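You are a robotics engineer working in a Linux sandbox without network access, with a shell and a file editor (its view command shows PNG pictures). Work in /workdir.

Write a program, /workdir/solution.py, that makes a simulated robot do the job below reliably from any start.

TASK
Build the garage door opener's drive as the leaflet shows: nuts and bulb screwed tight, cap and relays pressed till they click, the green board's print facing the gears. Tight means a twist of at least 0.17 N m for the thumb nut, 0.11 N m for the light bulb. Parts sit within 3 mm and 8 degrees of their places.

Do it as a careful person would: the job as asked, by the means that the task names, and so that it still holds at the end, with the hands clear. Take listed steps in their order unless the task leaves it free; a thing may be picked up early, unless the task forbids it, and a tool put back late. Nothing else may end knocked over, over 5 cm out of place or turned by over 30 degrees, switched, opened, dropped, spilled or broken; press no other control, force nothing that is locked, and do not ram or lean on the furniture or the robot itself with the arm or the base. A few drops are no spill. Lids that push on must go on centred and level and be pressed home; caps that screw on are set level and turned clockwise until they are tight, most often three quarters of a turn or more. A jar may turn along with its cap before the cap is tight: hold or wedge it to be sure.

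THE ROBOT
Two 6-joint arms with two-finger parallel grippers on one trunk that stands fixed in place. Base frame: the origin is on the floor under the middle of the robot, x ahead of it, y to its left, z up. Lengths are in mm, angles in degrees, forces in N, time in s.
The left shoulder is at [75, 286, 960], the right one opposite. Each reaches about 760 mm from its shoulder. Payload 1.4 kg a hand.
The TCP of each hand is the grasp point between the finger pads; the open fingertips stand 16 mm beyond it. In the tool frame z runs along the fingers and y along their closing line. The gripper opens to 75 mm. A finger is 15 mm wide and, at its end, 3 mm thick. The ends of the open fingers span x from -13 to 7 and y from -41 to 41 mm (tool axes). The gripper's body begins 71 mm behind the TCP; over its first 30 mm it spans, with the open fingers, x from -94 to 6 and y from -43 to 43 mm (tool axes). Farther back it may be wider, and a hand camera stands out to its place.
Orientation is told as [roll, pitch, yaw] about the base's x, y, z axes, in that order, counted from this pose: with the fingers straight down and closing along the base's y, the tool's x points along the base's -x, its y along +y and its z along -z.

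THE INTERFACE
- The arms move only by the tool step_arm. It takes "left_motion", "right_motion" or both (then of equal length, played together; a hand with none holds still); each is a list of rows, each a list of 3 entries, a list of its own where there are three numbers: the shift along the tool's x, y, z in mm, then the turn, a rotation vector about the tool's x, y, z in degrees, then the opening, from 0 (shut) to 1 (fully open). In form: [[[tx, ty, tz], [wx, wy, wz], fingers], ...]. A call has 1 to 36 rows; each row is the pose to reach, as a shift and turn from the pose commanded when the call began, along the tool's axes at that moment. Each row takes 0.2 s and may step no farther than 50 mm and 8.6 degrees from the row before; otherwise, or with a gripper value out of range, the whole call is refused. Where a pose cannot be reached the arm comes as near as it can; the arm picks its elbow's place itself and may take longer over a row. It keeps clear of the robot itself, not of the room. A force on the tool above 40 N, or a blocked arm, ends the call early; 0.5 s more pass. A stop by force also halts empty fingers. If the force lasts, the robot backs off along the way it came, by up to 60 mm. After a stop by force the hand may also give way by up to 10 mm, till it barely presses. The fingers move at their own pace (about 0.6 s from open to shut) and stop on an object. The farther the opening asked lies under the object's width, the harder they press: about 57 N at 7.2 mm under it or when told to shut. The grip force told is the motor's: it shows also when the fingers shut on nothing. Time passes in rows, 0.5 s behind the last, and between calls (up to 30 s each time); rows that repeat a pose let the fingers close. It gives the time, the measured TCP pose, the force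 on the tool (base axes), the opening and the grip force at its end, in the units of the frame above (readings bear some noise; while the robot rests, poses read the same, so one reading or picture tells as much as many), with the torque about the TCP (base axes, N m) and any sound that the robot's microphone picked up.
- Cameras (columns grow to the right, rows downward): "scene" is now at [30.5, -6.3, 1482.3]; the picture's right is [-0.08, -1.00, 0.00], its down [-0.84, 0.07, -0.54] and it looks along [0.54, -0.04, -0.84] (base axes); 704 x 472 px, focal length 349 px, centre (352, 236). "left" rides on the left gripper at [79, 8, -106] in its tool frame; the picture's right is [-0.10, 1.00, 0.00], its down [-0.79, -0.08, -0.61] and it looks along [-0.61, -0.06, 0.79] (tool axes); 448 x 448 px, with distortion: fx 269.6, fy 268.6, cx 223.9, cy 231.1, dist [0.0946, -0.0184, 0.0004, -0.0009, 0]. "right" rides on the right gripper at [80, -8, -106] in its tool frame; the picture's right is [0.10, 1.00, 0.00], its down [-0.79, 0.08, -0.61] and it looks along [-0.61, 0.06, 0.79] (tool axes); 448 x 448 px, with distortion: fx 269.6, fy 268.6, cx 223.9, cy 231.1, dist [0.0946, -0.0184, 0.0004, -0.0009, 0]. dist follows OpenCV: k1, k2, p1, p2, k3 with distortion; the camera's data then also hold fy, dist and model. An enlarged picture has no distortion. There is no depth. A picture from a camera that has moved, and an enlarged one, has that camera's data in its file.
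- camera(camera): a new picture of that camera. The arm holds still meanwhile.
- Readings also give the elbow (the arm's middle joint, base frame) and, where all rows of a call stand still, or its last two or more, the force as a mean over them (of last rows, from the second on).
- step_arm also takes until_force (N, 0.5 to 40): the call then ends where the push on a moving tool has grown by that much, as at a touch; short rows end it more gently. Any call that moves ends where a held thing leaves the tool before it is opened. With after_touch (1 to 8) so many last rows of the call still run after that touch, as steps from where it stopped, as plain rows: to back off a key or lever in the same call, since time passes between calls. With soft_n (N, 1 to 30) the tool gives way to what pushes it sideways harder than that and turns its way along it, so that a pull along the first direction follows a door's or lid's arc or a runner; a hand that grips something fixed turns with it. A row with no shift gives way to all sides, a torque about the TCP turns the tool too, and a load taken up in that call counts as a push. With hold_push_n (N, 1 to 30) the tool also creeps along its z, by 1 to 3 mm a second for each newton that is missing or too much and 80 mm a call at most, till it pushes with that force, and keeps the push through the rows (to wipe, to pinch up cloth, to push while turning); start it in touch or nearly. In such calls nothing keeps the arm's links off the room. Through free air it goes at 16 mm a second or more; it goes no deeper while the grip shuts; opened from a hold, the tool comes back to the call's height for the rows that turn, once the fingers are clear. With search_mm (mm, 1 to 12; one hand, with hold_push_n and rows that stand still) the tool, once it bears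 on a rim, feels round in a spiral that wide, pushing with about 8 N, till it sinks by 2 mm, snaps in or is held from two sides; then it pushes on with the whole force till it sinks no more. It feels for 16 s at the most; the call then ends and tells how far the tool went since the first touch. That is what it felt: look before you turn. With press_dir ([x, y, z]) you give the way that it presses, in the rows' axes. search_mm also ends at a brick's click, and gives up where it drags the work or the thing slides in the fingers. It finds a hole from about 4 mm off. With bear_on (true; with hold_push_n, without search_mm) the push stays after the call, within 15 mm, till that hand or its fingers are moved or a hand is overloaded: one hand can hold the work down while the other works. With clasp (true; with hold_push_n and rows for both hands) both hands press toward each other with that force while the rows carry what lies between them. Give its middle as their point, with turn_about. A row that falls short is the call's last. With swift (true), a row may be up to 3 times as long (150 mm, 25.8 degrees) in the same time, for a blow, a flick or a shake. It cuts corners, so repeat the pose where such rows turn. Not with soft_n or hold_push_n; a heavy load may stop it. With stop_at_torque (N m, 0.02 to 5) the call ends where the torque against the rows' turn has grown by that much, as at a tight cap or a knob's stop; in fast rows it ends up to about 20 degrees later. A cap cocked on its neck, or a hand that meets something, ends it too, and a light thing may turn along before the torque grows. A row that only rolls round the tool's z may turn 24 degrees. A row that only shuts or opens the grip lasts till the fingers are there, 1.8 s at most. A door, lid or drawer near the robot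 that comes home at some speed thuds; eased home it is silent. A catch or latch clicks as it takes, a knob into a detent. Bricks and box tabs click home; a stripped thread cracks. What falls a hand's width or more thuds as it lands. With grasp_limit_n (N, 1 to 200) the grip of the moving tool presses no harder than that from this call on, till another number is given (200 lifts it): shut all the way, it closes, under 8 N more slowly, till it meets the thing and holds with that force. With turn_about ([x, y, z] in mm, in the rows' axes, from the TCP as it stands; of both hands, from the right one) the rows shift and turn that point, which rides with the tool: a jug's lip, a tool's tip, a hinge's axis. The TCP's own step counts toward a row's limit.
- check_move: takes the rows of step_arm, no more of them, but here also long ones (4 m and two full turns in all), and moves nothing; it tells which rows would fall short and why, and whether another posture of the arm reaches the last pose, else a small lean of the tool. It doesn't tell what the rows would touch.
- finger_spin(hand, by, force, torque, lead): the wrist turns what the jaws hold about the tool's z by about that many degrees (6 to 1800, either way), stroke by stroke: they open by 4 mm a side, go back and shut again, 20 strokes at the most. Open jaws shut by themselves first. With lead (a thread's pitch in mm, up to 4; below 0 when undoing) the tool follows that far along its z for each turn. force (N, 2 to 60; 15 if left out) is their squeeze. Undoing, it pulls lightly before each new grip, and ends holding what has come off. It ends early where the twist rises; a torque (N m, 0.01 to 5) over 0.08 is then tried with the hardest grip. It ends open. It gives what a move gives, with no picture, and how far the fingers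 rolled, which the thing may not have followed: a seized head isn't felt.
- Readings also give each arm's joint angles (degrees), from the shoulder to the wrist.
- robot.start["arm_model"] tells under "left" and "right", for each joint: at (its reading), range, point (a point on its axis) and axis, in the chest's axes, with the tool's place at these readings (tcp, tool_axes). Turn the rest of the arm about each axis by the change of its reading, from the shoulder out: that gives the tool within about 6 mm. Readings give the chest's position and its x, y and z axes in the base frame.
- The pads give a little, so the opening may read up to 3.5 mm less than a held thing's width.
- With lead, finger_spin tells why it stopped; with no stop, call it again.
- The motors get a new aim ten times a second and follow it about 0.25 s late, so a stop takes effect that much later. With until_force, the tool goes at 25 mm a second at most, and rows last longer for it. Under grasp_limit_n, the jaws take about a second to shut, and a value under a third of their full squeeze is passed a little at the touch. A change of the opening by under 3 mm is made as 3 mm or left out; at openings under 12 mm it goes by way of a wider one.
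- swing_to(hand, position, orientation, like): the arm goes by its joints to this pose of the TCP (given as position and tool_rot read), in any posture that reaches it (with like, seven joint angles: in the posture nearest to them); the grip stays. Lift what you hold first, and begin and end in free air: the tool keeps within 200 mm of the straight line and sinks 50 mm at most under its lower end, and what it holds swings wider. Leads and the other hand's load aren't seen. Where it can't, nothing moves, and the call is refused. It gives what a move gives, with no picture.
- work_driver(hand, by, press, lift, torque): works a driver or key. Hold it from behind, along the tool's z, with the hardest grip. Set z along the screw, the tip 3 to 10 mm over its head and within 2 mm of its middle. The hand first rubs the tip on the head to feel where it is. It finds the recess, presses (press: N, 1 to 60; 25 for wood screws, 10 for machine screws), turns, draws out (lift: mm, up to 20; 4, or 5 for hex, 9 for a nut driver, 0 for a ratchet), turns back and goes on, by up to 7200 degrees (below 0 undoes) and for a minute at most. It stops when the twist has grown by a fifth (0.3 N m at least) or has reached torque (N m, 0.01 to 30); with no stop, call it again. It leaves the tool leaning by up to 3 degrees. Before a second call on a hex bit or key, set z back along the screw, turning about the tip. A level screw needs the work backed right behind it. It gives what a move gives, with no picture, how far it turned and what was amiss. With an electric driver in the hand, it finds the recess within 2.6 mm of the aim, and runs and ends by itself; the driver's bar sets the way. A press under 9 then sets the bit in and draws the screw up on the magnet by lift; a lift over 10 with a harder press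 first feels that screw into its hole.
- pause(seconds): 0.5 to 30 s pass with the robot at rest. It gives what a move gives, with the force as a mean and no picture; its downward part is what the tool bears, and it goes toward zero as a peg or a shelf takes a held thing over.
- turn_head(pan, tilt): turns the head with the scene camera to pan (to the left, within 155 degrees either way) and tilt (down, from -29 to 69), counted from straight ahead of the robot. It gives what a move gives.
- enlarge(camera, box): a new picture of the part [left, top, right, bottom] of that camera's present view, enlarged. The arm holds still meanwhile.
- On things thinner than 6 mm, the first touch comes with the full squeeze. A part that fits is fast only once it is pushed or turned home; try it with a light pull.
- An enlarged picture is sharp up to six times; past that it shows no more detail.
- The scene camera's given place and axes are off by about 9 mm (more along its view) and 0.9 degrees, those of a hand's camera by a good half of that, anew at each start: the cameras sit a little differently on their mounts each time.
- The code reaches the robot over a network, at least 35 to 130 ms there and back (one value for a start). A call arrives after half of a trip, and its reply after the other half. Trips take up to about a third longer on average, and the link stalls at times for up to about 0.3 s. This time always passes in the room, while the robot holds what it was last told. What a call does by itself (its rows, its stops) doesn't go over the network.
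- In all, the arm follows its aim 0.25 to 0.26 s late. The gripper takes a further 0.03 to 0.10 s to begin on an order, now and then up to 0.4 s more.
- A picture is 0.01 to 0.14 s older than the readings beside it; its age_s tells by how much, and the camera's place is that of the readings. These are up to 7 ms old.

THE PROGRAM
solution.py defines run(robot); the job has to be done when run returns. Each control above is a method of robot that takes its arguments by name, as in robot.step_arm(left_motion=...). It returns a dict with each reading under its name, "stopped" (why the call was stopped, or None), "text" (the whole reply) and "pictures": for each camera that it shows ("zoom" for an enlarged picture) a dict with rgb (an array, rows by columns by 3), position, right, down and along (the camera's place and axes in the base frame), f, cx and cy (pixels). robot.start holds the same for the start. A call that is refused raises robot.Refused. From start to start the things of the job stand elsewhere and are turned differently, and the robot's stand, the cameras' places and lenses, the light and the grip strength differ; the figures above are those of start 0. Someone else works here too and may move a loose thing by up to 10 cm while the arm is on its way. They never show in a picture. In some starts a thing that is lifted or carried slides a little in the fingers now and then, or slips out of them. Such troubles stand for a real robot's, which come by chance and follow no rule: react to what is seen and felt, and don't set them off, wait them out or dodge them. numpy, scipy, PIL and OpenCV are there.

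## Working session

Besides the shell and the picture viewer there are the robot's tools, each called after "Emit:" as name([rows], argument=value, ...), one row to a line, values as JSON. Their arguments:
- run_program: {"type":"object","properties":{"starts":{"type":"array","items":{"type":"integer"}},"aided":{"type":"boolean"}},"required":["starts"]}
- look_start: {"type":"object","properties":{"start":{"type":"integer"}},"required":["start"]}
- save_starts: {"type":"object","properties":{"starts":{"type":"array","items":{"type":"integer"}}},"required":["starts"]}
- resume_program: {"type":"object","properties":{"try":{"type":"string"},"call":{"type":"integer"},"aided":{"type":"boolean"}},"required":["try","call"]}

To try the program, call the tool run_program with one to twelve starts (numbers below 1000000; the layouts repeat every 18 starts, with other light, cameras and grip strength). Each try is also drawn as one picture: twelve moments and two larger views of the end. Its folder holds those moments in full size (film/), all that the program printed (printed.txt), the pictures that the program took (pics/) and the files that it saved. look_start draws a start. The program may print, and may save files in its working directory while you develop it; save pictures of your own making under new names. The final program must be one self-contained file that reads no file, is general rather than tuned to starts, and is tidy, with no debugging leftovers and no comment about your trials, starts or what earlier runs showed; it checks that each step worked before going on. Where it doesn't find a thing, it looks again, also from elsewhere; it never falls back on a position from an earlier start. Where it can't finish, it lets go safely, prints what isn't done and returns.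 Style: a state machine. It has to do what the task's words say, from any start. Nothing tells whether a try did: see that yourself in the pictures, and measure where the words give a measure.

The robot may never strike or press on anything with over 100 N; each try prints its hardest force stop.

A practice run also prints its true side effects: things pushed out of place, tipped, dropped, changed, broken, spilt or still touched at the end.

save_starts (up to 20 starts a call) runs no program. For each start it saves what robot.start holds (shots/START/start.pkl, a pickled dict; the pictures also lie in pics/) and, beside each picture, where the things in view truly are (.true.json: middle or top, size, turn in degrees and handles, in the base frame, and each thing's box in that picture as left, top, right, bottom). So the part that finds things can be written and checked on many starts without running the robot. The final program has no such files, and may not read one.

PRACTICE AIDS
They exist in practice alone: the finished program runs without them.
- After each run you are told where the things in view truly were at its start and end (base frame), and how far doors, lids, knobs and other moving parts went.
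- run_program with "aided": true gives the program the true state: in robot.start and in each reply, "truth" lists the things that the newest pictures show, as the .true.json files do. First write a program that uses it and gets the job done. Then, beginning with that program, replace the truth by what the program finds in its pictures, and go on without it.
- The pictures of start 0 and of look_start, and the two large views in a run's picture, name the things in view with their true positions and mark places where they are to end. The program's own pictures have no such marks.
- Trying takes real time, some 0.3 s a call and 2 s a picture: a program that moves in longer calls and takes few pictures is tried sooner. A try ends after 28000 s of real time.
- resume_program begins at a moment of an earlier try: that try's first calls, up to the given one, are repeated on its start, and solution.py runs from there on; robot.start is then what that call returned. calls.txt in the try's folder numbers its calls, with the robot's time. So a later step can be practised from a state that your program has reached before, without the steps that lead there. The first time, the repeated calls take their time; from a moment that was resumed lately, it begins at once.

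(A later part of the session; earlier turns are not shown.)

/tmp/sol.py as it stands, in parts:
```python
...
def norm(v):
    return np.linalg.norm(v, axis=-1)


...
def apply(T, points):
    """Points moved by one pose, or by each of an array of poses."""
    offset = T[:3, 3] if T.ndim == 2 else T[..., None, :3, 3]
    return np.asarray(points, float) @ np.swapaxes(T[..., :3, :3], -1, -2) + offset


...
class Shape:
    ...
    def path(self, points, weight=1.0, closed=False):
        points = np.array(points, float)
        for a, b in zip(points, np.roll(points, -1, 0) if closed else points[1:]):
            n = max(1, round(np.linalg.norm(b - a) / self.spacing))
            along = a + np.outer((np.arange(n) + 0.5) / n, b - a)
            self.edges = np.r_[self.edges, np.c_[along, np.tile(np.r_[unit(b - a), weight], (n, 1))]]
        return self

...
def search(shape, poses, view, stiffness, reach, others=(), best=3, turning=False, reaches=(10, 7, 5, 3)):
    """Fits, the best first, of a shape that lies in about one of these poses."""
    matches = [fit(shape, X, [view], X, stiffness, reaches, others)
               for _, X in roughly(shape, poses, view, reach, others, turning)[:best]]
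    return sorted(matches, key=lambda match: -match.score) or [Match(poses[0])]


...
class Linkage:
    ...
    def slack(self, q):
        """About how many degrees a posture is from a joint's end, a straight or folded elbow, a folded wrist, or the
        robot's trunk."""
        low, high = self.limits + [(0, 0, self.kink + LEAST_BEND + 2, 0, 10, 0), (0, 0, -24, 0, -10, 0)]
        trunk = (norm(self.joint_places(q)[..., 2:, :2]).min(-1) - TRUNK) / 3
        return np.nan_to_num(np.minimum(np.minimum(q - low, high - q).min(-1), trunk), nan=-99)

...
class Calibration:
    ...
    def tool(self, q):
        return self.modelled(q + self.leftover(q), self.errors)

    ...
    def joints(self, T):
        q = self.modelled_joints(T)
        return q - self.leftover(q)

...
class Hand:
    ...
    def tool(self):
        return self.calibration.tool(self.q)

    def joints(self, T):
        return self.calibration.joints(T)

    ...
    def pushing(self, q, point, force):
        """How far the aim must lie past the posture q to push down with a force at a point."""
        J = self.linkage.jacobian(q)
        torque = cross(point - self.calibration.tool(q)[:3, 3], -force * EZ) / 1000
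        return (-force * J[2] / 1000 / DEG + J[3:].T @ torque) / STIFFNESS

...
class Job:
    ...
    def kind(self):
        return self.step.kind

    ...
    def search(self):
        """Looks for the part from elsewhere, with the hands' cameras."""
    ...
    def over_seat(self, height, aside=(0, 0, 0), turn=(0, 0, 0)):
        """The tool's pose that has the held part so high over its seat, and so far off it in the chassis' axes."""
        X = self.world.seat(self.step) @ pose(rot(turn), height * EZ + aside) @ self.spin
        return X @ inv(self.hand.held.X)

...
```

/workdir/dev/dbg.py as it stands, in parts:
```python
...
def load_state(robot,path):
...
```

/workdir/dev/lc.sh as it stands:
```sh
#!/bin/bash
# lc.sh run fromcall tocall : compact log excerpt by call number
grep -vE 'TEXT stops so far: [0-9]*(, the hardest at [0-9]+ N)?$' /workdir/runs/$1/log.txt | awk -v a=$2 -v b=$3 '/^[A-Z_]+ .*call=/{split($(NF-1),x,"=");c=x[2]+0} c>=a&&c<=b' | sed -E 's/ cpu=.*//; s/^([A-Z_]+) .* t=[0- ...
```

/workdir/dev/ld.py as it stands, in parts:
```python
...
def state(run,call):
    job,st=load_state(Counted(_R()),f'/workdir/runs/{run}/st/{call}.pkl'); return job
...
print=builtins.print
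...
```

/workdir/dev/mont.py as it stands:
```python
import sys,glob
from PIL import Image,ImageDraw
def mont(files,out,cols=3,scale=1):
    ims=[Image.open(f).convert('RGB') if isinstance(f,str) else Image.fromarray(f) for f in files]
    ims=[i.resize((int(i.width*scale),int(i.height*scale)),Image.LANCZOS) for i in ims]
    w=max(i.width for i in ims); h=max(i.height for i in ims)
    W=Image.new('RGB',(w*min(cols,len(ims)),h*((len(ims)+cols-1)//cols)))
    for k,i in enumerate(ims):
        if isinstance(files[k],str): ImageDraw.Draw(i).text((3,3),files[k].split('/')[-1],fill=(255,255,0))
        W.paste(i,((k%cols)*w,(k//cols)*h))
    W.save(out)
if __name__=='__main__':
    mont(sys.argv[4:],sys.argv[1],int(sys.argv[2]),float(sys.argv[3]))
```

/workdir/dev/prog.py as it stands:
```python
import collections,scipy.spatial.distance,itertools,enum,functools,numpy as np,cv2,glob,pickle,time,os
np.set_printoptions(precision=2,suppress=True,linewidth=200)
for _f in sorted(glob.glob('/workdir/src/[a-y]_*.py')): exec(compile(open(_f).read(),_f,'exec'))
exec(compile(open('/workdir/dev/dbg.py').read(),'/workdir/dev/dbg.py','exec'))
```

```bash
cd /workdir/dev; ./lc.sh 022_start52 270 470 | sed 's/#[0-9]* bearings [lr] //g' | cut -c1-2400
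```

```text
NEXT@271 
LOCATE@271 | chassis 0.79 809.20 [-0.02 -0.04 -0.00 0.00 -0.00 -0.00] 
STUDY@275 | #65 sight l 0.96 367 [-1.0 -1.2 0.3] turn 0.80 
APPROACH@278 | #66 sight l 0.97 257 [-2.5 -1.4 0.3] turn 0.30 | pick left 27.02 lean 45 width 32 46 seat 1002.65 tilt 0.69 [449.2 306.4 762.0] | #67 sight l 0.91 311 [0.31 0.42 -0.53] turn 0.10 
GRASP@284 | reached [1.4 0.9 0.2] | closed 31.30 32 [1.7 1.1 1.3] | lag l [-0.0 0.4 0.8 -1.0 -0.1 0.1] 
INSPECT@290 | #68 sight l 0.82 288 [0.00 0.87 0.75] turn 0.60 | seat cost 1001.66 0.00 held [1.6 0.0 12.7] [-0.71 -0.01 -0.71] 
HANDOVER@291 | #69 sight l 0.84 292 [0.16 0.22 0.03] turn 0.00 | #70 sight r 0.83 274 [-2.2 3.1 -1.2] turn 0.20 | #71 sight r 0.82 289 [-0.21 -0.08 0.24] turn 0.20 | reached [-1.2 0.1 -0.4] | closed 31.60 32 [-2.3 -0.4 -1.2] 
INSPECT@310 | #72 sight r 0.97 312 [-0.9 -1.7 6.0] turn 4.50 | seat cost 2.54 0.00 held [-18.9 0.6 44.4] [-0.83 -0.01 -0.56] 
CARRY@311 | lag r [0.1 0.6 0.4 1.9 -0.2 0.1] | 0.71 452 [0.2 -1.1 -0.8] | #74 sight r 0.81 300 [-1.9 0.2 0.3] turn 0.90 
INSERT@315 | lag r [0.0 0.5 0.3 1.2 -0.0 -0.4] | 0.69 453 [0.2 -1.0 0.1] | aligned [5.6 -3.2 33.8] | #76 sight r 0.94 293 [-0.08 0.39 -0.24] turn 0.90 | lag r [-0.1 0.4 0.1 1.8 -0.4 0.1] | 0.70 461 [-0.18 0.41 -0.26] | aligned [-1.3 -0.6 41.8] [-1.0 -0.3 0.0] | lowered 0 [1.1 0.4 27.9] | 0.69 389 [0.04 0.55 0.98] | aligned [-1.2 1.0 27.0] | lag r [-0.1 -0.4 -0.3 -1.1 0.2 -0.1] | lowered 0 [-5.9 1.4 25.9] | #79 sight r 0.96 244 [-0.32 0.27 -0.16] turn 0.10 | lag r [-0.1 0.2 0.0 -1.0 0.4 -0.1] | 0.68 367 [0.8 -1.1 -1.2] | aligned [-1.5 0.4 26.7] [-0.86 -0.26 0.00] | lowered 0 [-6.0 1.5 24.8] | #81 sight r 0.95 245 [-0.05 0.02 0.03] turn 0.20 | 0.67 384 [-0.06 -0.10 0.38] | aligned [0.8 1.4 27.2] [0.81 -0.39 0.00] | lag r [-0.1 -0.5 -0.1 -1.2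 0.1 -0.3] | lowered 0 [-4.1 0.7 25.4] | lowered 1 [-1.5 1.8 24.9] | lowered 2 [1.0 0.6 23.0] | lowered 3 [2.0 1.1 17.5] | lag r [0.3 -1.2 0.1 -0.2 0.5 -0.2] | lowered 0 [-0.6 1.5 17.9] | lowered 1 [0.1 0.6 16.9] | lowered 2 [1.7 1.7 16.1] | lowered 3 [1.5 0.1 11.9] | lag r [0.3 -1.4 0.6 -0.9 0.7 -0.1] | lowered 0 [-0.7 1.3 11.3] | lowered 1 [0.7 -0.7 10.9] | lowered 2 [0.8 1.1 9.6] | lowered 3 [0.6 -0.2 7.2] | lag r [-0.1 0.6 0.4 1.1 -0.1 0.0] | #83 sight r 0.90 253 [0.3 0.5 -3.6] turn 1.20 | lag r [0.1 0.7 0.6 1.5 -0.6 -0.1] 
INSPECT@368 | #84 sight r 0.92 291 [-0.30 0.38 -0.02] turn 0.00 | seat cost 2.64 0.00 held [-16.0 3.6 46.8] [-0.84 -0.01 -0.55] 
CARRY@369 | lag r [0.2 0.6 0.4 1.6 -0.4 0.0] | 0.70 427 [-2.3 2.2 -0.8] | #86 sight r 0.91 289 [-0.38 0.29 0.01] turn 0.10 
INSERT@372 | lag r [0.0 0.6 0.2 2.2 -0.5 -0.1] | 0.69 443 [0.3 -1.2 0.9] | aligned [-2.1 3.2 41.3] [-0.40 0.69 0.00] | lag r [0.0 0.6 0.6 1.4 -0.1 0.0] | #88 sight r 0.92 285 [-0.46 0.14 0.02] turn 0.10 | lag r [0.0 0.5 0.1 2.4 -0.4 -0.1] | 0.69 446 [0.4 -1.1 0.1] | aligned [-1.2 -2.0 39.2] [-0.2 -1.0 0.0] | lag r [0.1 0.4 0.2 1.7 -0.3 0.0] | lowered 0 [6.8 -3.4 16.4] | lag r [0.1 0.4 0.1 1.4 -0.0 0.1] | 0.69 404 [-0.2 1.8 -0.3] | aligned [0.5 -0.1 23.2] [-0.45 0.78 0.00] | lowered 0 [0.0 -0.3 9.9] | lowered 0 [-1.2 -0.1 4.1] | lowered 1 [-0.2 -0.9 2.7] | lowered 2 [-0.4 0.1 1.1] 
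RELEASE@397 
VERIFY@400 | 0.72 385 [0.7 -1.8 0.1] | #92 sight r 0.53 257 [-1.0 -4.9 4.2] turn 7.60 | verify 0.53 [0.2 1.4 3.3] [1.7 3.3 7.6] | 0.72 573 [1.6 0.6 0.6] | #94 sight l 0.23 309 [7.6 2.0 7.9] turn 2.70 | 0.66 262 [-1.7 0.9 0.7] | #96 sight l 0.26 348 [0.5 -3.4 7.6] turn 5.50 | !! plate: the part is not to be seen in its place 
RECOVER@412 
LOCATE@412 | chassis 0.69 809.20 [0.01 -0.04 0.00 -0.00 -0.00 0.00] | found plate [0.92 0.00] [492.7 14.5 830.8] 
STUDY@417 | #97 sight r 0.93 350 [5.7 6.0 -4.1] turn 8.20 | 0.86 330 [1.3 -0.9 0.4] 
APPROACH@421 | #99 sight r 0.93 225 [0.8 -2.2 1.0] turn 0.80 | 0.78 324 [-1.3 1.7 -0.4] | pick right 2.38 lean 35 width 32 46 seat 1.20 tilt 13.74 [498.4 18.3 829.8] | #101 sight r 0.89 277 [-1.2 2.0 0.4] turn 0.30 
GRASP@428 | reached [0.86 0.24 -0.51] | closed 31.00 32 [0.42 0.04 -0.38] 
INSPECT@433 | #102 sight r 0.88 290 [0.54 0.59 -0.42] turn 0.30 | seat cost 1.07 0.00 held [1.6 -0.2 14.3] [-0.57 -0.00 -0.82] 
CARRY@434 | 0.79 448 [1.8 -3.0 -0.4] | #104 sight r 0.86 291 [-0.18 -0.37 0.03] turn 0.10 
INSERT@437 | lag r [0.1 0.1 0.1 1.2 -0.3 -0.0] | 0.78 479 [-0.12 -0.02 0.03] | aligned [1.9 -2.4 38.6] | #106 sight r 0.84 287 [0.01 0.11 0.02] turn 0.60 | lag r [-0.0 0.3 0.2 1.1 -0.4 0.2] | 0.76 484 [-0.9 1.5 0.1] | aligned [-1.3 -0.2 37.5] [-1.0 -0.3 0.0] | lowered 0 [2.4 -1.8 25.7] | 0.73 503 [-0.62 0.89 0.17] | aligned [2.4 -2.8 21.9] | #109 sight r 0.84 278 [0.11 0.13 -0.11] turn 0.80 | 0.74 490 [1.5 -1.7 0.0] | aligned [-0.2 0.1 23.1] [-0.86 -0.26 0.00] | lowered 0 [0.6 -0.7 9.5] | lowered 0 [0.24 -0.29 -0.45] 
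RELEASE@463 
VERIFY@466 | 0.77 466 [-0.08 -0.33 -0.11] | #112 sight r 0.89 262 [-0.94 -0.59 0.17] turn 0.10 | verify 0.89 [0.32 -0.55 -0.28] [0.64 -0.28 0.15] 
NEXT@469 
LOCATE@469 | chassis 0.79 762.60 [0.00 -0.04 -0.00 0.00 -0.00 0.00] 
```

```bash
cd /workdir/dev; ./lc.sh 022_start50 670 775 | sed 's/#[0-9]* bearings [lr] //g' | cut -c1-2600; grep -n "^STEPS" -B32 -A28 ../src/d_things.py
```

```text
NEXT@671 
LOCATE@671 | chassis 0.79 704.80 [-0.36 -0.10 -0.00 0.00 -0.00 0.16] 
STUDY@675 | lag r [-0.5 1.1 -0.2 -0.8 -0.4 -0.3] | #124 sight r 0.76 171 [-0.5 0.5 2.1] turn 1.60 
APPROACH@678 | #125 sight r 0.61 171 [1.0 -1.6 0.5] turn 0.60 | pick right 3.32 lean 40 width 21.60 35.60 seat 2.58 tilt 1.49 [434.9 -270.8 744.5] | #126 sight r 0.64 171 [-0.73 -0.88 0.35] turn 0.60 
GRASP@684 | reached [0.5 0.5 1.2] | closed 20.60 21.60 [0.0 0.7 1.6] 
INSPECT@692 | #127 sight r 0.71 146 [0.46 0.30 0.25] turn 0.60 | seat cost 2.92 0.00 held [9.8 -0.2 20.6] [-0.64 -0.00 -0.77] 
CARRY@693 | 0.76 201 [1.8 -1.0 -0.1] | #129 sight r 0.71 144 [0.08 0.14 -0.03] turn 2.70 
INSERT@696 | 0.80 239 [0.35 -0.50 -0.24] | aligned [-5.0 6.2 44.6] | lag r [0.1 0.2 -1.1 0.8 0.1 0.0] | #131 sight r 0.70 144 [0.01 -0.02 0.00] turn 0.10 | 0.78 241 [-0.57 0.39 -0.75] | aligned [-1.4 0.3 40.0] [-1.0 -0.3 0.0] | lag r [-0.2 0.9 -1.1 -0.3 -0.1 0.1] | lowered 0 [-4.8 1.7 27.1] | lag r [0.0 -0.3 -1.2 -0.2 0.0 0.1] | lowered 0 [-4.9 5.2 27.5] | #133 sight r 0.68 144 [-0.02 -0.03 -0.07] turn 2.60 | 0.74 285 [-1.0 1.1 0.7] | aligned [0.2 2.4 35.0] [1.2 -0.6 0.0] | #135 sight r 0.68 144 [0.06 0.05 -0.06] turn 0.10 | lag r [-0.0 0.9 -1.4 0.2 -0.1 -0.0] | 0.75 284 [-0.0 -1.2 -2.5] | aligned [-0.4 3.2 34.7] [-0.6 1.4 0.0] | lag r [-0.1 -0.4 0.9 -1.5 -0.0 -0.1] | lowered 0 [-3.8 3.3 24.5] | lag r [0.1 -0.1 -1.8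 0.3 0.1 0.0] | lowered 0 [-3.6 6.9 25.2] | lag r [0.0 1.4 -2.4 1.2 -0.1 -0.0] | #137 sight r 0.69 145 [-0.11 -0.10 0.06] turn 1.30 | 0.68 224 [3.5 0.2 2.0] | aligned [-1.2 -2.2 31.0] [-0.7 -1.7 0.0] | lowered 0 [-3.7 1.0 26.3] | lowered 1 [-2.1 -0.2 24.6] | lowered 2 [-2.6 0.3 24.5] | lowered 3 [-2.1 -0.4 24.3] | #139 sight r 0.70 144 [-0.04 -0.06 -0.00] turn 0.10 | lag r [-0.2 0.9 -1.0 0.6 -0.3 -0.0] | 0.72 278 [-2.5 3.2 0.6] | aligned [2.9 1.3 36.8] [1.9 0.9 0.0] | lowered 0 [0.0 0.8 29.3] | lag r [0.0 -0.4 -0.3 -1.5 0.0 -0.1] | lowered 0 [-3.2 7.2 26.9] | #141 sight r 0.69 145 [-0.01 -0.05 0.04] turn 0.10 | 0.73 242 [2.1 -2.8 -1.3] | aligned [-1.1 -0.7 27.4] [-2.2 0.7 0.0] | lowered 0 [-4.8 5.4 26.6] | #143 sight r 0.69 145 [0.02 0.06 -0.02] turn 0.10 | !! sprocket: the part does not go in 
RECOVER@762 
INSPECT@763 | #144 sight r 0.69 144 [-0.04 0.00 -0.01] turn 0.10 | seat cost 1001.05 0.00 held [9.5 -0.1 20.9] [-0.59 -0.00 -0.81] 
HANDOVER@764 | lag r [-0.3 -0.4 1.3 -0.9 -0.7 -0.2] | #145 sight r 0.64 133 [0.24 0.15 -0.20] turn 0.10 | #146 sight l 0.55 106 [0.7 0.1 -1.6] turn 0.50 | #147 sight l 0.53 103 [-0.81 0.03 0.05] turn 0.90 | reached [0.41 -0.47 -0.40] | closed 37.80 40.00 [0.87 0.29 -0.80] 
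252-    + [(azimuth, 1.6, (x, 0, 50), 2 + abs(x) / 10) for azimuth in (0, 180) for x in (-18, 0, 18)]
253-    + [(azimuth, 14, (14, -10.7, 14.3), 25) for azimuth in (90, 270)],
254-    yawed(12, 360), yawed(20, 360, turns(0, -90)), spin=360)
255-CAPACITOR = Capacitor(
256-    'capacitor', 'light', 1,
257-    turned_part([(16, 0, 1), (17.5, 1.5, 1), (17.5, 59.3, 0.7), (16.3, 60, 0), (16.3, 61.3, 1)], spacing=1.5).tube(
258-        61.3 * EZ, 8, 0.1, widest=8),
259-    [(0, 35, 48, 0), (0, 35, 32, 0.5), (0, 35, 16, 1)], tilts((0, 1), (90, 30)), tilts((20, 8), (74, 20), (106, 20)))
260-RELAY = Relay(
261-    'relay', 'yellow', 2, Shape().bevelled_box((-10, -13, 0), (10, 13, 30), 1.2),
262-    [(azimuth, width, height, cost) for azimuth, width in ((0, 26), (90, 20))
263-     for height, cost in ((23, 0), (28, 1), (7, 0.5), (2, 1.5))],
264-    yawed(15, 180, turns(1, 90), turns(0, 90), np.eye(3)),
265-    yawed(20, 360, turns(1, 66), turns(0, 25) @ turns(1, 90)), spin=180)
266-BULB = Kind(
267-    'bulb', 'light', 1, bulb_shape(), [(0, 45, 53, 0), (0, 26.4, 12, 2)], tilts((0, 1), (79, 30)),
268-    tilts((10, 5), (66, 16), (92, 16)), squeeze=25)
269-KINDS = [PLATE, BOARD, RELAY, CAP, LIMIT_GEAR, BUSHING, DRIVE_GEAR, BULB, CAPACITOR, SPACER, SPROCKET, SHAFT, NUT]
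270-
271-
272-class Step:
273-    """A part and its seat in the chassis. On its way down it has to find a close fit at each of its gates, so many
274-    mm over the seat. One that is pressed (with click N at most) or screwed home first comes to rest so high.
275-    A hidden seat lies behind the gears for the camera of the hand that brings the part."""
276-
277-    def __init__(self, name, kind, at, height, *gates, rest=0.0, click=0, thread=None, hidden=False):
278-        self.name, self.kind, self.seat, self.hidden = name, kind, pose(at=(*at, height)), hidden
279-        self.gates, self.entry, self.rest, self.click, self.thread = gates, gates[0], rest, click, thread
280-
281-
282-Thread = collections.namedtuple('Thread', 'lead tight squeeze')     # mm a turn, N m, N
283-NUT_THREAD, BULB_THREAD = Thread(1.25, 0.17, 44), Thread(3.6, 0.11, 14)
284:STEPS = [
285-    Step('lower bushing', BUSHING, BOSS, 12.0, 12.3),
286-    Step('shaft', SHAFT, BOSS, 8.8, 20.4),
287-    Step('limit gear', LIMIT_GEAR, STUB, 39.7, 24.2),
288-    Step('drive gear', DRIVE_GEAR, BOSS, 39.5, 73.3),
289-    Step('first spacer', SPACER, STUDS[0], FLOOR, 90.2),
290-    Step('second spacer', SPACER, STUDS[1], FLOOR, 90.2),
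291-    Step('plate', PLATE, BOSS, 76.8, 36.0, 20.2),
292-    Step('upper bushing', BUSHING, BOSS, 69.3, 43.5, 11.6),
293-    Step('first thumb nut', NUT, STUDS[0], 81.8, 15.2, rest=8.0, thread=NUT_THREAD),
294-    Step('second thumb nut', NUT, STUDS[1], 81.8, 15.2, rest=8.0, thread=NUT_THREAD),
295-    Step('sprocket', SPROCKET, BOSS, 86.4, 26.4),
296-    Step('cap', CAP, BOSS, 102.5, 10.3, rest=4.0, click=17),
297-    Step('board', BOARD, np.mean(GUIDES, 0), FLOOR, 25.8, hidden=True),
298-    Step('capacitor', CAPACITOR, CUP, FLOOR, 19.0),
299-    Step('first relay', RELAY, RELAY_SOCKETS[0], 15.4, 6.2, rest=2.0, click=27),
300-    Step('second relay', RELAY, RELAY_SOCKETS[1], 15.4, 6.2, rest=2.0, click=27),
301-    Step('bulb', BULB, SOCKET, 16.4, 18.8, rest=9.5, thread=BULB_THREAD, hidden=True),
302-]
303-
304-
305-# ---------------------------------------------------------------------------------------------
306-# The hand, in the tool's axes
307-# ---------------------------------------------------------------------------------------------
308-FULLY_OPEN = 75.0
309-FINGER = np.array([  # z, the back edge's x, and how far the inner and outer face lie beyond the pad
310-    (16, -4, 0.5, 2.5), (14.5, -6.3, 0.15, 2.75), (-13, -30.2, 1.1, 7.8), (-45, -56, 3, 21.3), (-65, -72, 3, 27.5)])
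311-FINGER_FRONT = 6.5
312-FINGERTIP = np.array([4.0, 0.0, 16.0])
```

```bash
cd /workdir/dev; export OMP_NUM_THREADS=1; cat > /tmp/a.py <<'E'
from ld import *
import prog,re
class FakePlan:
    def __init__(s,*a): pass
prog.Plan=FakePlan
load_state.__globals__['Plan']=FakePlan
rows=[]
for r in sorted(glob.glob('/workdir/runs/02[12]_*')):
    run=os.path.basename(r); L=open(r+'/log.txt').read().splitlines()
    for i,l in enumerate(L):
        if l.startswith('CARRY'):
            call=int(l.split('call=')[1].split()[0]); al=st=0; first=None
            for m in L[i+1:]:
                if m[0]!=' ' and not m.startswith('INSERT'): end=m.split()[0]; break
                if 'aligned' in m:
                    al+=1
                    if first is None: first=np.array(re.search(r'\[(.*?)\]',m).group(1).split(),float)
                if re.search('lowered [1-9]',m): st+=1
            if first is None: continue
            job=state(run,call); h=job.hand
            q=h.joints(job.over_seat(job.step.entry)); X=h.tool@h.held.X
            rows.append(dict(run=run,call=call,kind=job.kind.name,bend=q[2]-h.linkage.kink,slack=h.linkage.slack(q),al=al,st=st,end=end,first=first-(0,0,job.step.entry+5),d=h.aim-h.q-h.sag,sag=h.sag,p=h.pushing(h.q,apply(X,job.kind.middle),1.0),q=q))
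pickle.dump(rows,open('/tmp/rows.pkl','wb'))
E
time PYTHONPATH=$PYTHONPATH:. python /tmp/a.py; python - <<'E'
import pickle,numpy as np,collections
np.set_printoptions(precision=2,suppress=True,linewidth=150)
R=pickle.load(open('/tmp/rows.pkl','rb'))
for lo,hi in ((0,24),(24,28),(28,32),(32,38),(38,45),(45,60),(60,200)):
    S=[r for r in R if lo<=r['bend']<hi]
    if S: print(lo,hi,len(S),'al',np.mean([r['al'] for r in S]).round(2),'st',np.mean([r['st'] for r in S]).round(2),'first err',np.mean([np.linalg.norm(r['first'][:2]) for r in S]).round(2),'bad end',sum(r['end'] not in('RELEASE','PRESS') for r in S))
for k in sorted({r['kind'] for r in R}):
    S=[r for r in R if r['kind']==k]; d=np.array([r['d']+r['sag'] for r in S]); p=np.array([r['p'] for r in S])
    print(k.ljust(11),len(S),'d',d.mean(0),'p',p.mean(0),'z',np.mean([r['first'][2] for r in S]).round(1),'xy',np.mean([np.linalg.norm(r['first'][:2]) for r in S]).round(1),'bend',np.percentile([r['bend'] for r in S],[0,25,50]).round())
E
```

```text
28 32 2 al 1.0 st 0.0 first err 1.74 bad end 0
32 38 10 al 1.0 st 0.2 first err 1.41 bad end 0
38 45 101 al 1.46 st 0.67 first err 1.38 bad end 3
45 60 129 al 1.25 st 0.47 first err 1.07 bad end 0
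60 200 70 al 1.49 st 1.29 first err 1.33 bad end 1
board       17 d [ 0.06 -0.59 -0.35  0.11  0.14  0.14] p [ 0.    0.34  0.24  0.29  0.2  -0.04] z 3.3 xy 2.1 bend [31. 38. 43.]
bulb        19 d [ 0.01 -0.52 -0.4   0.13  0.08 -0.01] p [-0.    0.34  0.23  0.28  0.21 -0.11] z -0.1 xy 1.2 bend [30. 40. 43.]
bushing     40 d [-0.01 -0.81 -0.49  0.25  0.02  0.04] p [-0.    0.28  0.19  0.12 -0.05  0.02] z -0.5 xy 0.9 bend [35. 42. 45.]
cap         17 d [ 0.09 -0.78 -0.32  0.25  0.1   0.01] p [ 0.    0.31  0.19  0.09  0.02 -0.03] z -0.2 xy 1.0 bend [40. 43. 46.]
capacitor   19 d [-0.03 -0.75 -0.49 -0.   -0.02 -0.02] p [ 0.    0.36  0.24  0.28  0.19 -0.05] z -0.7 xy 1.2 bend [41. 51. 56.]
drive gear  18 d [-0.03 -0.82 -0.61  0.32 -0.16 -0.16] p [-0.    0.31  0.2   0.14  0.07 -0.01] z 0.3 xy 1.0 bend [43. 47. 49.]
limit gear  18 d [ 0.01 -0.69 -0.55  0.41  0.   -0.06] p [ 0.    0.29  0.18  0.04  0.06 -0.  ] z -0.3 xy 1.1 bend [41. 46. 56.]
plate       23 d [-0.   -1.01 -0.68  0.15 -0.02  0.02] p [ 0.    0.32  0.2   0.12 -0.04  0.01] z -7.7 xy 2.6 bend [39. 41. 47.]
relay       36 d [ 0.06 -0.28 -0.17  0.1   0.16  0.08] p [ 0.    0.28  0.2   0.13  0.03 -0.07] z -0.3 xy 1.0 bend [35. 45. 71.]
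shaft       18 d [-0.06 -1.04 -1.06  0.2  -0.02 -0.06] p [-0.    0.38  0.23  0.24  0.09 -0.  ] z -1.5 xy 1.7 bend [41. 45. 48.]
spacer      36 d [ 0.   -0.79 -0.71  0.48  0.03 -0.04] p [ 0.    0.38  0.23  0.23  0.13 -0.  ] z -0.3 xy 0.8 bend [41. 47. 54.]
sprocket    18 d [ 0.08 -0.92 -0.63  0.37  0.02  0.03] p [ 0.    0.29  0.21  0.21 -0.12  0.04] z 0.3 xy 1.4 bend [39. 42. 46.]
thumb nut   33 d [-0.09 -0.9  -0.47  0.28 -0.09 -0.16] p [-0.    0.29  0.2   0.16 -0.11  0.01] z -0.9 xy 1.0 bend [38. 42. 46.]
real	0m7.541s
user	0m1.478s
sys	0m2.946s
```

```bash
python - <<'E'
import pickle,numpy as np,collections
np.set_printoptions(precision=1,suppress=True,linewidth=170)
R=pickle.load(open('/tmp/rows.pkl','rb'))
for r in R:
    if r['al']>=4 or r['st']>=4 or np.linalg.norm(r['first'][:2])>3.5: print(r['run'],r['call'],r['kind'],'bend',round(r['bend']),'slack',round(r['slack']),r['al'],r['st'],r['end'],r['first'],r['q'],r['d']+r['sag'])
print()
for r in R:
    if r['kind'] in('plate','shaft'): print(r['run'],r['call'],r['kind'],r['al'],r['st'],r['first'],r['q'],r['d']+r['sag'],r['p'])
E
```

```text
021_start36 293 plate bend 87 slack 46 3 12 RELEASE [-7.3  5.3 -2.3] [-24.1  35.5 100.8  -5.4 122.2  17.7] [-0.3  0.4  0.4 -0.6 -0.4 -0.6]
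021_start36 376 plate bend 43 slack 22 4 0 RECOVER [-4.5  0.5 -6.5] [-30.6  53.2  57.   39.4 109.9  21.3] [-0.2 -1.5 -0.8 -0.3 -0.1  0.2]
021_start36 416 plate bend 41 slack 20 7 0 RECOVER [-5.1  2.8 -6.4] [-30.6  54.2  55.   41.1 109.6  21.4] [-0.1 -1.3 -0.5 -0.6  0.4 -0.1]
021_start36 620 plate bend 64 slack 43 4 0 RELEASE [-5.5  2.7 -7.6] [-28.   43.9  77.3  19.4 117.4  19.4] [ 0.2 -1.2 -0.8 -0.2 -0.5  0.6]
021_start39 306 bushing bend 44 slack 23 2 4 RELEASE [0.3 0.7 1.6] [ 27.4  49.7  58.1  45.7  73.9 -32.2] [-0.1 -1.  -0.4 -0.   0.2  0.2]
021_start40 536 thumb nut bend 40 slack 19 2 0 RELEASE [ 3.5  0.5 -3.7] [-43.3  54.2  54.1  38.4  92.9   8.1] [ 0.1 -0.6 -0.4 -0.1  0.6 -0.1]
021_start41 846 relay bend 86 slack 30 3 6 PRESS [0.4 0.6 0.4] [ -1.1  39.5 100.2  36.6 137.9  84.1] [-0.2 -1.  -0.1  0.4 -0.4  0. ]
021_start42 312 bushing bend 48 slack 27 5 9 RELEASE [ 0.6 -0.7 -0.4] [ 26.   46.9  62.2  43.7  66.5 -39.3] [ 0.1 -1.  -0.4  0.2  0.1 -0.1]
021_start43 107 shaft bend 45 slack 24 2 0 RELEASE [-0.3 -4.6 -3.5] [ 36.8  53.6  58.6  34.5  75.2 -18.4] [ 0.1 -1.5 -0.7 -0.2  0.1  0.1]
021_start43 325 plate bend 100 slack 38 1 4 RELEASE [  0.1  -0.9 -18.5] [-13.7  27.3 113.4  -1.8 125.3  35.1] [-0.2  0.6  0.3 -0.4 -0.3 -0.3]
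021_start43 896 relay bend 43 slack 22 3 6 PRESS [ 0.  -0.3  0.5] [53.8 60.8 56.3 35.5 99.8 22.2] [ 0.1  0.7 -0.1  0.2  0.6  0. ]
021_start44 322 bushing bend 48 slack 13 2 4 RELEASE [0.2 1.6 1. ] [  53.3   58.3   61.3   50.5  137.2 -105.3] [ 0.  -0.3 -0.7 -0.   0.1 -0. ]
021_start44 899 relay bend 97 slack 34 3 6 PRESS [ 0.8 -1.9 -1.9] [ -4.7  34.  110.3  26.4 134.1  77.2] [-0.2  0.6  0.2  0.   0.5  0.2]
022_start46 346 bushing bend 46 slack 25 5 4 RELEASE [ 0.5 -0.4 -0.7] [-38.6  50.3  59.8  36.7  88.6  -4.3] [-0.3  0.3  0.2 -0.4 -0.8 -0.6]
022_start46 1114 relay bend 90 slack 45 3 6 PRESS [-0.2 -0.7 -1.1] [-24.7  38.  103.5  14.9 122.9  47. ] [-0.2 -0.5 -0.3  0.5  0.6  0.3]
022_start47 930 capacitor bend 50 slack 29 2 0 RELEASE [ 3.3 -1.3 -3.7] [-40.4  55.   63.8  58.5  49.2 -85.5] [ 0.2 -1.2 -1.2  0.2 -0.2  0.4]
022_start47 1063 relay bend 78 slack 57 2 4 PRESS [-0.7  1.4  0. ] [-22.2  41.6  91.5  28.3  85.3 -22.1] [-0.2  0.6 -0.1  0.5 -0.6  0. ]
022_start48 426 bushing bend 44 slack 23 4 3 RELEASE [ 0.4  0.2 -1.1] [37.8 50.3 57.6 43.1 88.9 -0.4] [-0.1 -1.  -0.7  0.5 -0.2 -0. ]
022_start49 709 sprocket bend 41 slack 20 4 0 RELEASE [-0.6 -0.3 -2.7] [-42.5  53.7  55.1  30.7  94.2   3.9] [ 0.2 -1.1 -0.6 -0.   0.2  0.1]
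022_start49 770 cap bend 43 slack 22 2 4 PRESS [ 0.2 -0.2 -0.6] [-42.5  52.9  57.1  29.   94.3   2.9] [ 0.3 -1.6  0.1  0.   0.6 -0.1]
022_start49 1000 relay bend 79 slack 32 5 6 PRESS [-0.5  2.6  0.4] [-21.2  45.7  92.3  21.9 136.1  63.2] [ 0.1 -1.5 -0.5  0.6  0.7 -0.1]
022_start50 693 sprocket bend 39 slack 18 7 3 RECOVER [-5.   6.2 13.2] [-40.5  55.4  52.7  33.   94.7   5.9] [ 0.6 -0.9 -0.8  1.2  0.5  0.5]
022_start50 1218 bulb bend 70 slack 49 2 0 RELEASE [-1.2 -3.6 -2.3] [15.4 42.7 84.1 18.5 92.   3.6] [-0.1 -0.7 -0.3  0.2 -0.2 -0.2]
022_start51 1068 relay bend 39 slack 18 2 0 PRESS [3.9 0.8 5.1] [ 52.   63.3  53.1  33.9 121.3  44.7] [ 0.3  0.5  0.2 -0.3  0.8  0.3]
022_start52 311 plate bend 91 slack 46 5 9 INSPECT [ 5.6 -3.2 -7.2] [-25.6  33.1 105.1  -7.1 116.1  21.5] [-0.2 -0.3 -0.4 -0.1  0.3 -0.1]
022_start52 369 plate bend 93 slack 44 3 2 RELEASE [-2.1  3.2  0.3] [-26.4  32.  106.8  -9.3 113.5  19.4] [ 0.2 -1.4 -0.8 -1.   0.7  0.4]
022_start52 434 plate bend 48 slack 27 4 0 RELEASE [ 1.9 -2.4 -2.4] [-31.2  50.5  61.7  38.6 105.4  25.2] [ 0.3 -1.4 -1.  -0.4  0.4  0.4]
022_start52 490 bushing bend 46 slack 25 4 2 RELEASE [0.2 0.7 0.1] [ 27.7  48.1  60.2  47.6  67.9 -43.7] [ 0.1 -0.4 -0.6  0.2 -0.3 -0.1]
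022_start53 110 shaft bend 44 slack 22 2 0 RELEASE [-2.  -5.5 -1.6] [ 23.3  50.9  57.6  66.2  69.5 -74.5] [-0.2 -0.2 -0.9  0.4  0.   0. ]
022_start55 738 cap bend 41 slack 20 2 4 PRESS [-2.2  0.9  1.6] [-45.   57.9  55.   21.1 106.    9.7] [ 0.2 -0.8 -0.4  0.4  0.4  0.5]
022_start55 963 relay bend 65 slack 42 5 12 PRESS [-0.   0.6  0.8] [31.9 47.1 78.9 45.5 97.9 33.3] [ 0.2  0.3  0.5 -0.4  0.3  0.6]
022_start63 405 thumb nut bend 43 slack 22 3 6 RELEASE [0.4 0.  0.8] [-56.1  53.1  56.4  41.4  89.2   0.8] [-0.1 -0.6 -0.6  0.2 -1.1 -0.5]

021_start36 99 shaft 1 0 [ 0.7 -0.3 -0.4] [ 26.8  50.1  63.3  41.2  76.  -28.1] [-0.1 -1.1 -1.   0.2  0.1 -0.1] [ 0.   0.3  0.2  0.1  0.1 -0. ]
021_start36 293 plate 3 12 [-7.3  5.3 -2.3] [-24.1  35.5 100.8  -5.4 122.2  17.7] [-0.3  0.4  0.4 -0.6 -0.4 -0.6] [ 0.   0.3  0.3  0.4 -0.5  0. ]
021_start36 376 plate 4 0 [-4.5  0.5 -6.5] [-30.6  53.2  57.   39.4 109.9  21.3] [-0.2 -1.5 -0.8 -0.3 -0.1  0.2] [-0.   0.4  0.2  0.3 -0.3  0.1]
021_start36 416 plate 7 0 [-5.1  2.8 -6.4] [-30.6  54.2  55.   41.1 109.6  21.4] [-0.1 -1.3 -0.5 -0.6  0.4 -0.1] [ 0.   0.4  0.2  0.2 -0.2  0. ]
021_start36 620 plate 4 0 [-5.5  2.7 -7.6] [-28.   43.9  77.3  19.4 117.4  19.4] [ 0.2 -1.2 -0.8 -0.2 -0.5  0.6] [ 0.   0.3  0.2  0.3  0.3 -0.1]
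021_start38 124 shaft 1 0 [-0.3 -0.1 -2. ] [ 28.7  53.4  58.   40.9  62.9 -41.4] [-0.1 -1.1 -0.7 -0.1 -0.3 -0.4] [-0.   0.4  0.2  0.3  0.1 -0. ]
021_start38 304 plate 1 0 [ -1.1   1.  -13.1] [ 22.   58.8  52.7  55.8  60.5 113.8] [-0.2 -0.9 -1.2  1.1 -0.4 -0.3] [-0.   0.3  0.2 -0.1  0.5 -0. ]
021_start39 100 shaft 1 0 [-1.5 -1.6  0. ] [ 27.3  49.7  63.8  39.6  74.  -31.9] [-0.3 -1.4 -0.6 -0.1 -0.5 -0.3] [-0.   0.4  0.2  0.2  0.   0. ]
021_start39 274 plate 1 0 [ -0.9   0.  -27.1] [ 21.   53.6  58.1  48.   48.8 -64.4] [-0.2 -1.7 -0.1  0.1 -0.5 -0.3] [-0.   0.3  0.2 -0.1  0.4  0. ]
021_start40 103 shaft 1 0 [0.6 0.6 0.7] [ 14.1  44.8  70.8  60.8  59.8 -83.2] [-0.1 -1.1 -1.3  0.3  0.1 -0.3] [ 0.   0.4  0.2  0.2  0.1 -0. ]
021_start40 282 plate 1 0 [  1.    0.8 -15.4] [15.2 45.3 67.6 66.5 89.8 97.2] [ 0.2 -1.3 -0.8  0.5  0.2 -0.2] [ 0.   0.3  0.2  0.  -0.2 -0. ]
021_start41 97 shaft 1 0 [-0.6 -0.6 -5.6] [ 33.9  54.4  59.9  31.3  68.  -24.6] [-0.  -1.2 -1.5  0.4  0.3 -0.1] [ 0.   0.4  0.2  0.3  0.1 -0. ]
021_start41 306 plate 1 0 [  1.9  -0.4 -20.2] [ -8.   39.3  91.8  24.1 145.9  64.8] [-0.2 -0.8 -0.3  0.3  0.3  0.2] [ 0.   0.3  0.3  0.3 -0.5 -0. ]
021_start42 98 shaft 1 0 [ 0.  -0.5 -2.9] [ 24.8  52.8  56.   50.4  60.8 -55.7] [-0.2 -1.  -0.6 -0.1 -0.2 -0.3] [-0.   0.4  0.2  0.3  0.1  0. ]
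021_start42 280 plate 1 0 [ -0.1  -0.2 -21.9] [ 25.3  52.8  53.3  53.   61.6 -55.7] [-0.2 -1.2 -1.4  0.8  0.2  0.1] [-0.   0.3  0.2 -0.   0.2  0. ]
021_start43 107 shaft 2 0 [-0.3 -4.6 -3.5] [ 36.8  53.6  58.6  34.5  75.2 -18.4] [ 0.1 -1.5 -0.7 -0.2  0.1  0.1] [ 0.   0.4  0.2  0.3  0.1 -0. ]
021_start43 325 plate 1 4 [  0.1  -0.9 -18.5] [-13.7  27.3 113.4  -1.8 125.3  35.1] [-0.2  0.6  0.3 -0.4 -0.3 -0.3] [ 0.   0.3  0.3  0.4 -0.4 -0. ]
021_start44 107 shaft 1 0 [-0.6  1.1  0.3] [ 32.4  54.2  55.2  49.6  67.5 -42.1] [ 0.1 -1.  -1.4  0.3  0.2 -0.1] [-0.   0.4  0.2  0.2  0.1 -0. ]
021_start44 289 plate 1 0 [ -1.2  -2.  -20. ] [ 29.   54.9  53.5  53.   53.7 -58.4] [-0.1 -1.5 -0.5  0.3 -0.5 -0.2] [-0.   0.3  0.2 -0.1  0.3 -0. ]
022_start46 97 shaft 1 0 [-0.  -1.5 -1.3] [ 22.9  50.7  60.3  58.8  60.3 -74.5] [-0.3 -0.5 -2.   0.8 -0.1 -0.2] [0.  0.4 0.2 0.3 0.1 0. ]
022_start46 285 plate 2 0 [1.6 1.8 5.3] [ 20.5  50.8  59.4  64.8  80.9 101.6] [ 0.1 -1.  -1.5  1.1 -0.1  0.2] [ 0.   0.3  0.2 -0.1  0.3 -0. ]
022_start47 120 shaft 1 0 [-0.8 -0.3  1.5] [ 25.8  50.   61.1  44.1  65.2 -42.2] [-0.1 -0.6 -1.3  0.5  0.3 -0.3] [-0.   0.4  0.2  0.2  0.1 -0. ]
022_start47 356 plate 2 1 [-0.8  0.3 -2.3] [ 21.9  52.   57.3  49.9  50.6 -59.2] [ 0.2  0.2 -0.1 -0.9 -0.4  0. ] [-0.   0.4  0.2  0.2  0.3 -0. ]
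022_start48 126 shaft 1 0 [-0.3  0.1 -5.8] [ 36.5  51.8  59.9  40.4  81.2 -14.6] [ 0.1 -1.7  0.  -0.7 -0.  -0.2] [-0.   0.4  0.2  0.2 -0.  -0. ]
022_start48 365 plate 3 0 [-0.9 -1.2 -1.9] [ 31.3  51.7  60.3  42.4  59.1 -44.6] [ 0.1 -1.5 -0.6  0.5 -0.4 -0.2] [ 0.   0.3  0.2 -0.1  0.3 -0. ]
022_start49 108 shaft 1 0 [-0.8 -0.4 -1.1] [ 13.8  49.6  63.   65.1  52.8 -85.6] [-0.1 -0.9 -1.7  0.6  0.   0.2] [-0.   0.4  0.2  0.3  0.1 -0. ]
022_start49 291 plate 2 0 [ 0.   0.6 -1.4] [ 23.4  52.1  54.   68.9  80.1 -61. ] [-0.  -1.4 -0.9  0.7 -0.1  0.3] [-0.   0.3  0.2 -0.  -0.  -0. ]
022_start50 100 shaft 1 0 [ 0.9 -1.7 -1.5] [ 15.8  46.8  69.1  51.8  56.6 -66.3] [-0.2 -1.2 -1.1  0.4 -0.4 -0.1] [ 0.   0.4  0.2  0.3  0.1 -0. ]
022_start50 301 plate 2 1 [-0.4  0.2 -2.3] [ 21.2  51.8  54.8  65.1  72.6 -63.5] [ 0.  -1.5 -0.7  0.2 -0.1  0.1] [-0.   0.3  0.2 -0.  -0.1  0. ]
022_start51 126 shaft 1 1 [-1.9  0.2 -1.1] [ 31.   49.5  63.3  37.9  76.9 -25.4] [-0.2 -1.2 -1.   0.2 -0.1  0.2] [-0.   0.4  0.2  0.3  0.   0. ]
022_start51 361 plate 2 0 [ 0.1 -1.6 -3.4] [ 26.1  54.   54.7  48.9  56.2 -57.2] [ 0.2 -1.5 -0.1  0.3  0.1  0.4] [ 0.   0.3  0.2 -0.1 -0.3 -0. ]
022_start52 99 shaft 2 1 [-1.1 -3.2 -3.2] [ 27.5  48.4  64.5  42.7  67.4 -43.8] [ 0.3 -1.1 -1.2  0.5 -0.   0.2] [0.  0.3 0.2 0.1 0.2 0. ]
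022_start52 311 plate 5 9 [ 5.6 -3.2 -7.2] [-25.6  33.1 105.1  -7.1 116.1  21.5] [-0.2 -0.3 -0.4 -0.1  0.3 -0.1] [-0.   0.3  0.2  0.2 -0.6  0. ]
022_start52 369 plate 3 2 [-2.1  3.2  0.3] [-26.4  32.  106.8  -9.3 113.5  19.4] [ 0.2 -1.4 -0.8 -1.   0.7  0.4] [-0.   0.4  0.3  0.6 -0.2  0. ]
022_start52 434 plate 4 0 [ 1.9 -2.4 -2.4] [-31.2  50.5  61.7  38.6 105.4  25.2] [ 0.3 -1.4 -1.  -0.4  0.4  0.4] [ 0.   0.4  0.3  0.4 -0.2  0. ]
022_start53 110 shaft 2 0 [-2.  -5.5 -1.6] [ 23.3  50.9  57.6  66.2  69.5 -74.5] [-0.2 -0.2 -0.9  0.4  0.   0. ] [0.  0.3 0.2 0.1 0.  0. ]
022_start53 311 plate 2 0 [-1.   0.9 -0.9] [17.5 49.2 62.4 66.7 80.4 99. ] [-0.1 -1.1 -1.2  0.8 -0.2  0.2] [-0.   0.3  0.1 -0.1  0.3  0. ]
022_start55 100 shaft 1 0 [-0.8  0.3 -0.1] [ 10.1  34.6  88.   49.7  63.3 -76. ] [ 0.  -1.  -1.7  0.4  0.3  0.2] [-0.   0.4  0.2  0.2  0.   0. ]
022_start55 286 plate 3 0 [ 0.7 -1.4 -2. ] [ 21.9  43.9  69.8  66.6  93.1 -65.9] [ 0.2 -0.9 -1.4  0.8  0.3 -0.2] [-0.   0.3  0.2  0.  -0.2 -0. ]
022_start63 101 shaft 1 0 [1.4 0.8 0.9] [ 21.2  10.8 124.3  12.3  91.6   6.9] [ 0.1 -1.1 -0.6 -0.2 -0.1  0.3] [-0.   0.4  0.2  0.2  0.1 -0. ]
022_start63 292 plate 2 0 [ 0.7  1.2 -0.2] [18.9 35.5 83.3 58.9 90.1 19.8] [ 0.2 -1.2 -1.   0.6  0.2  0.1] [-0.   0.3  0.2  0.  -0.2  0. ]
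```

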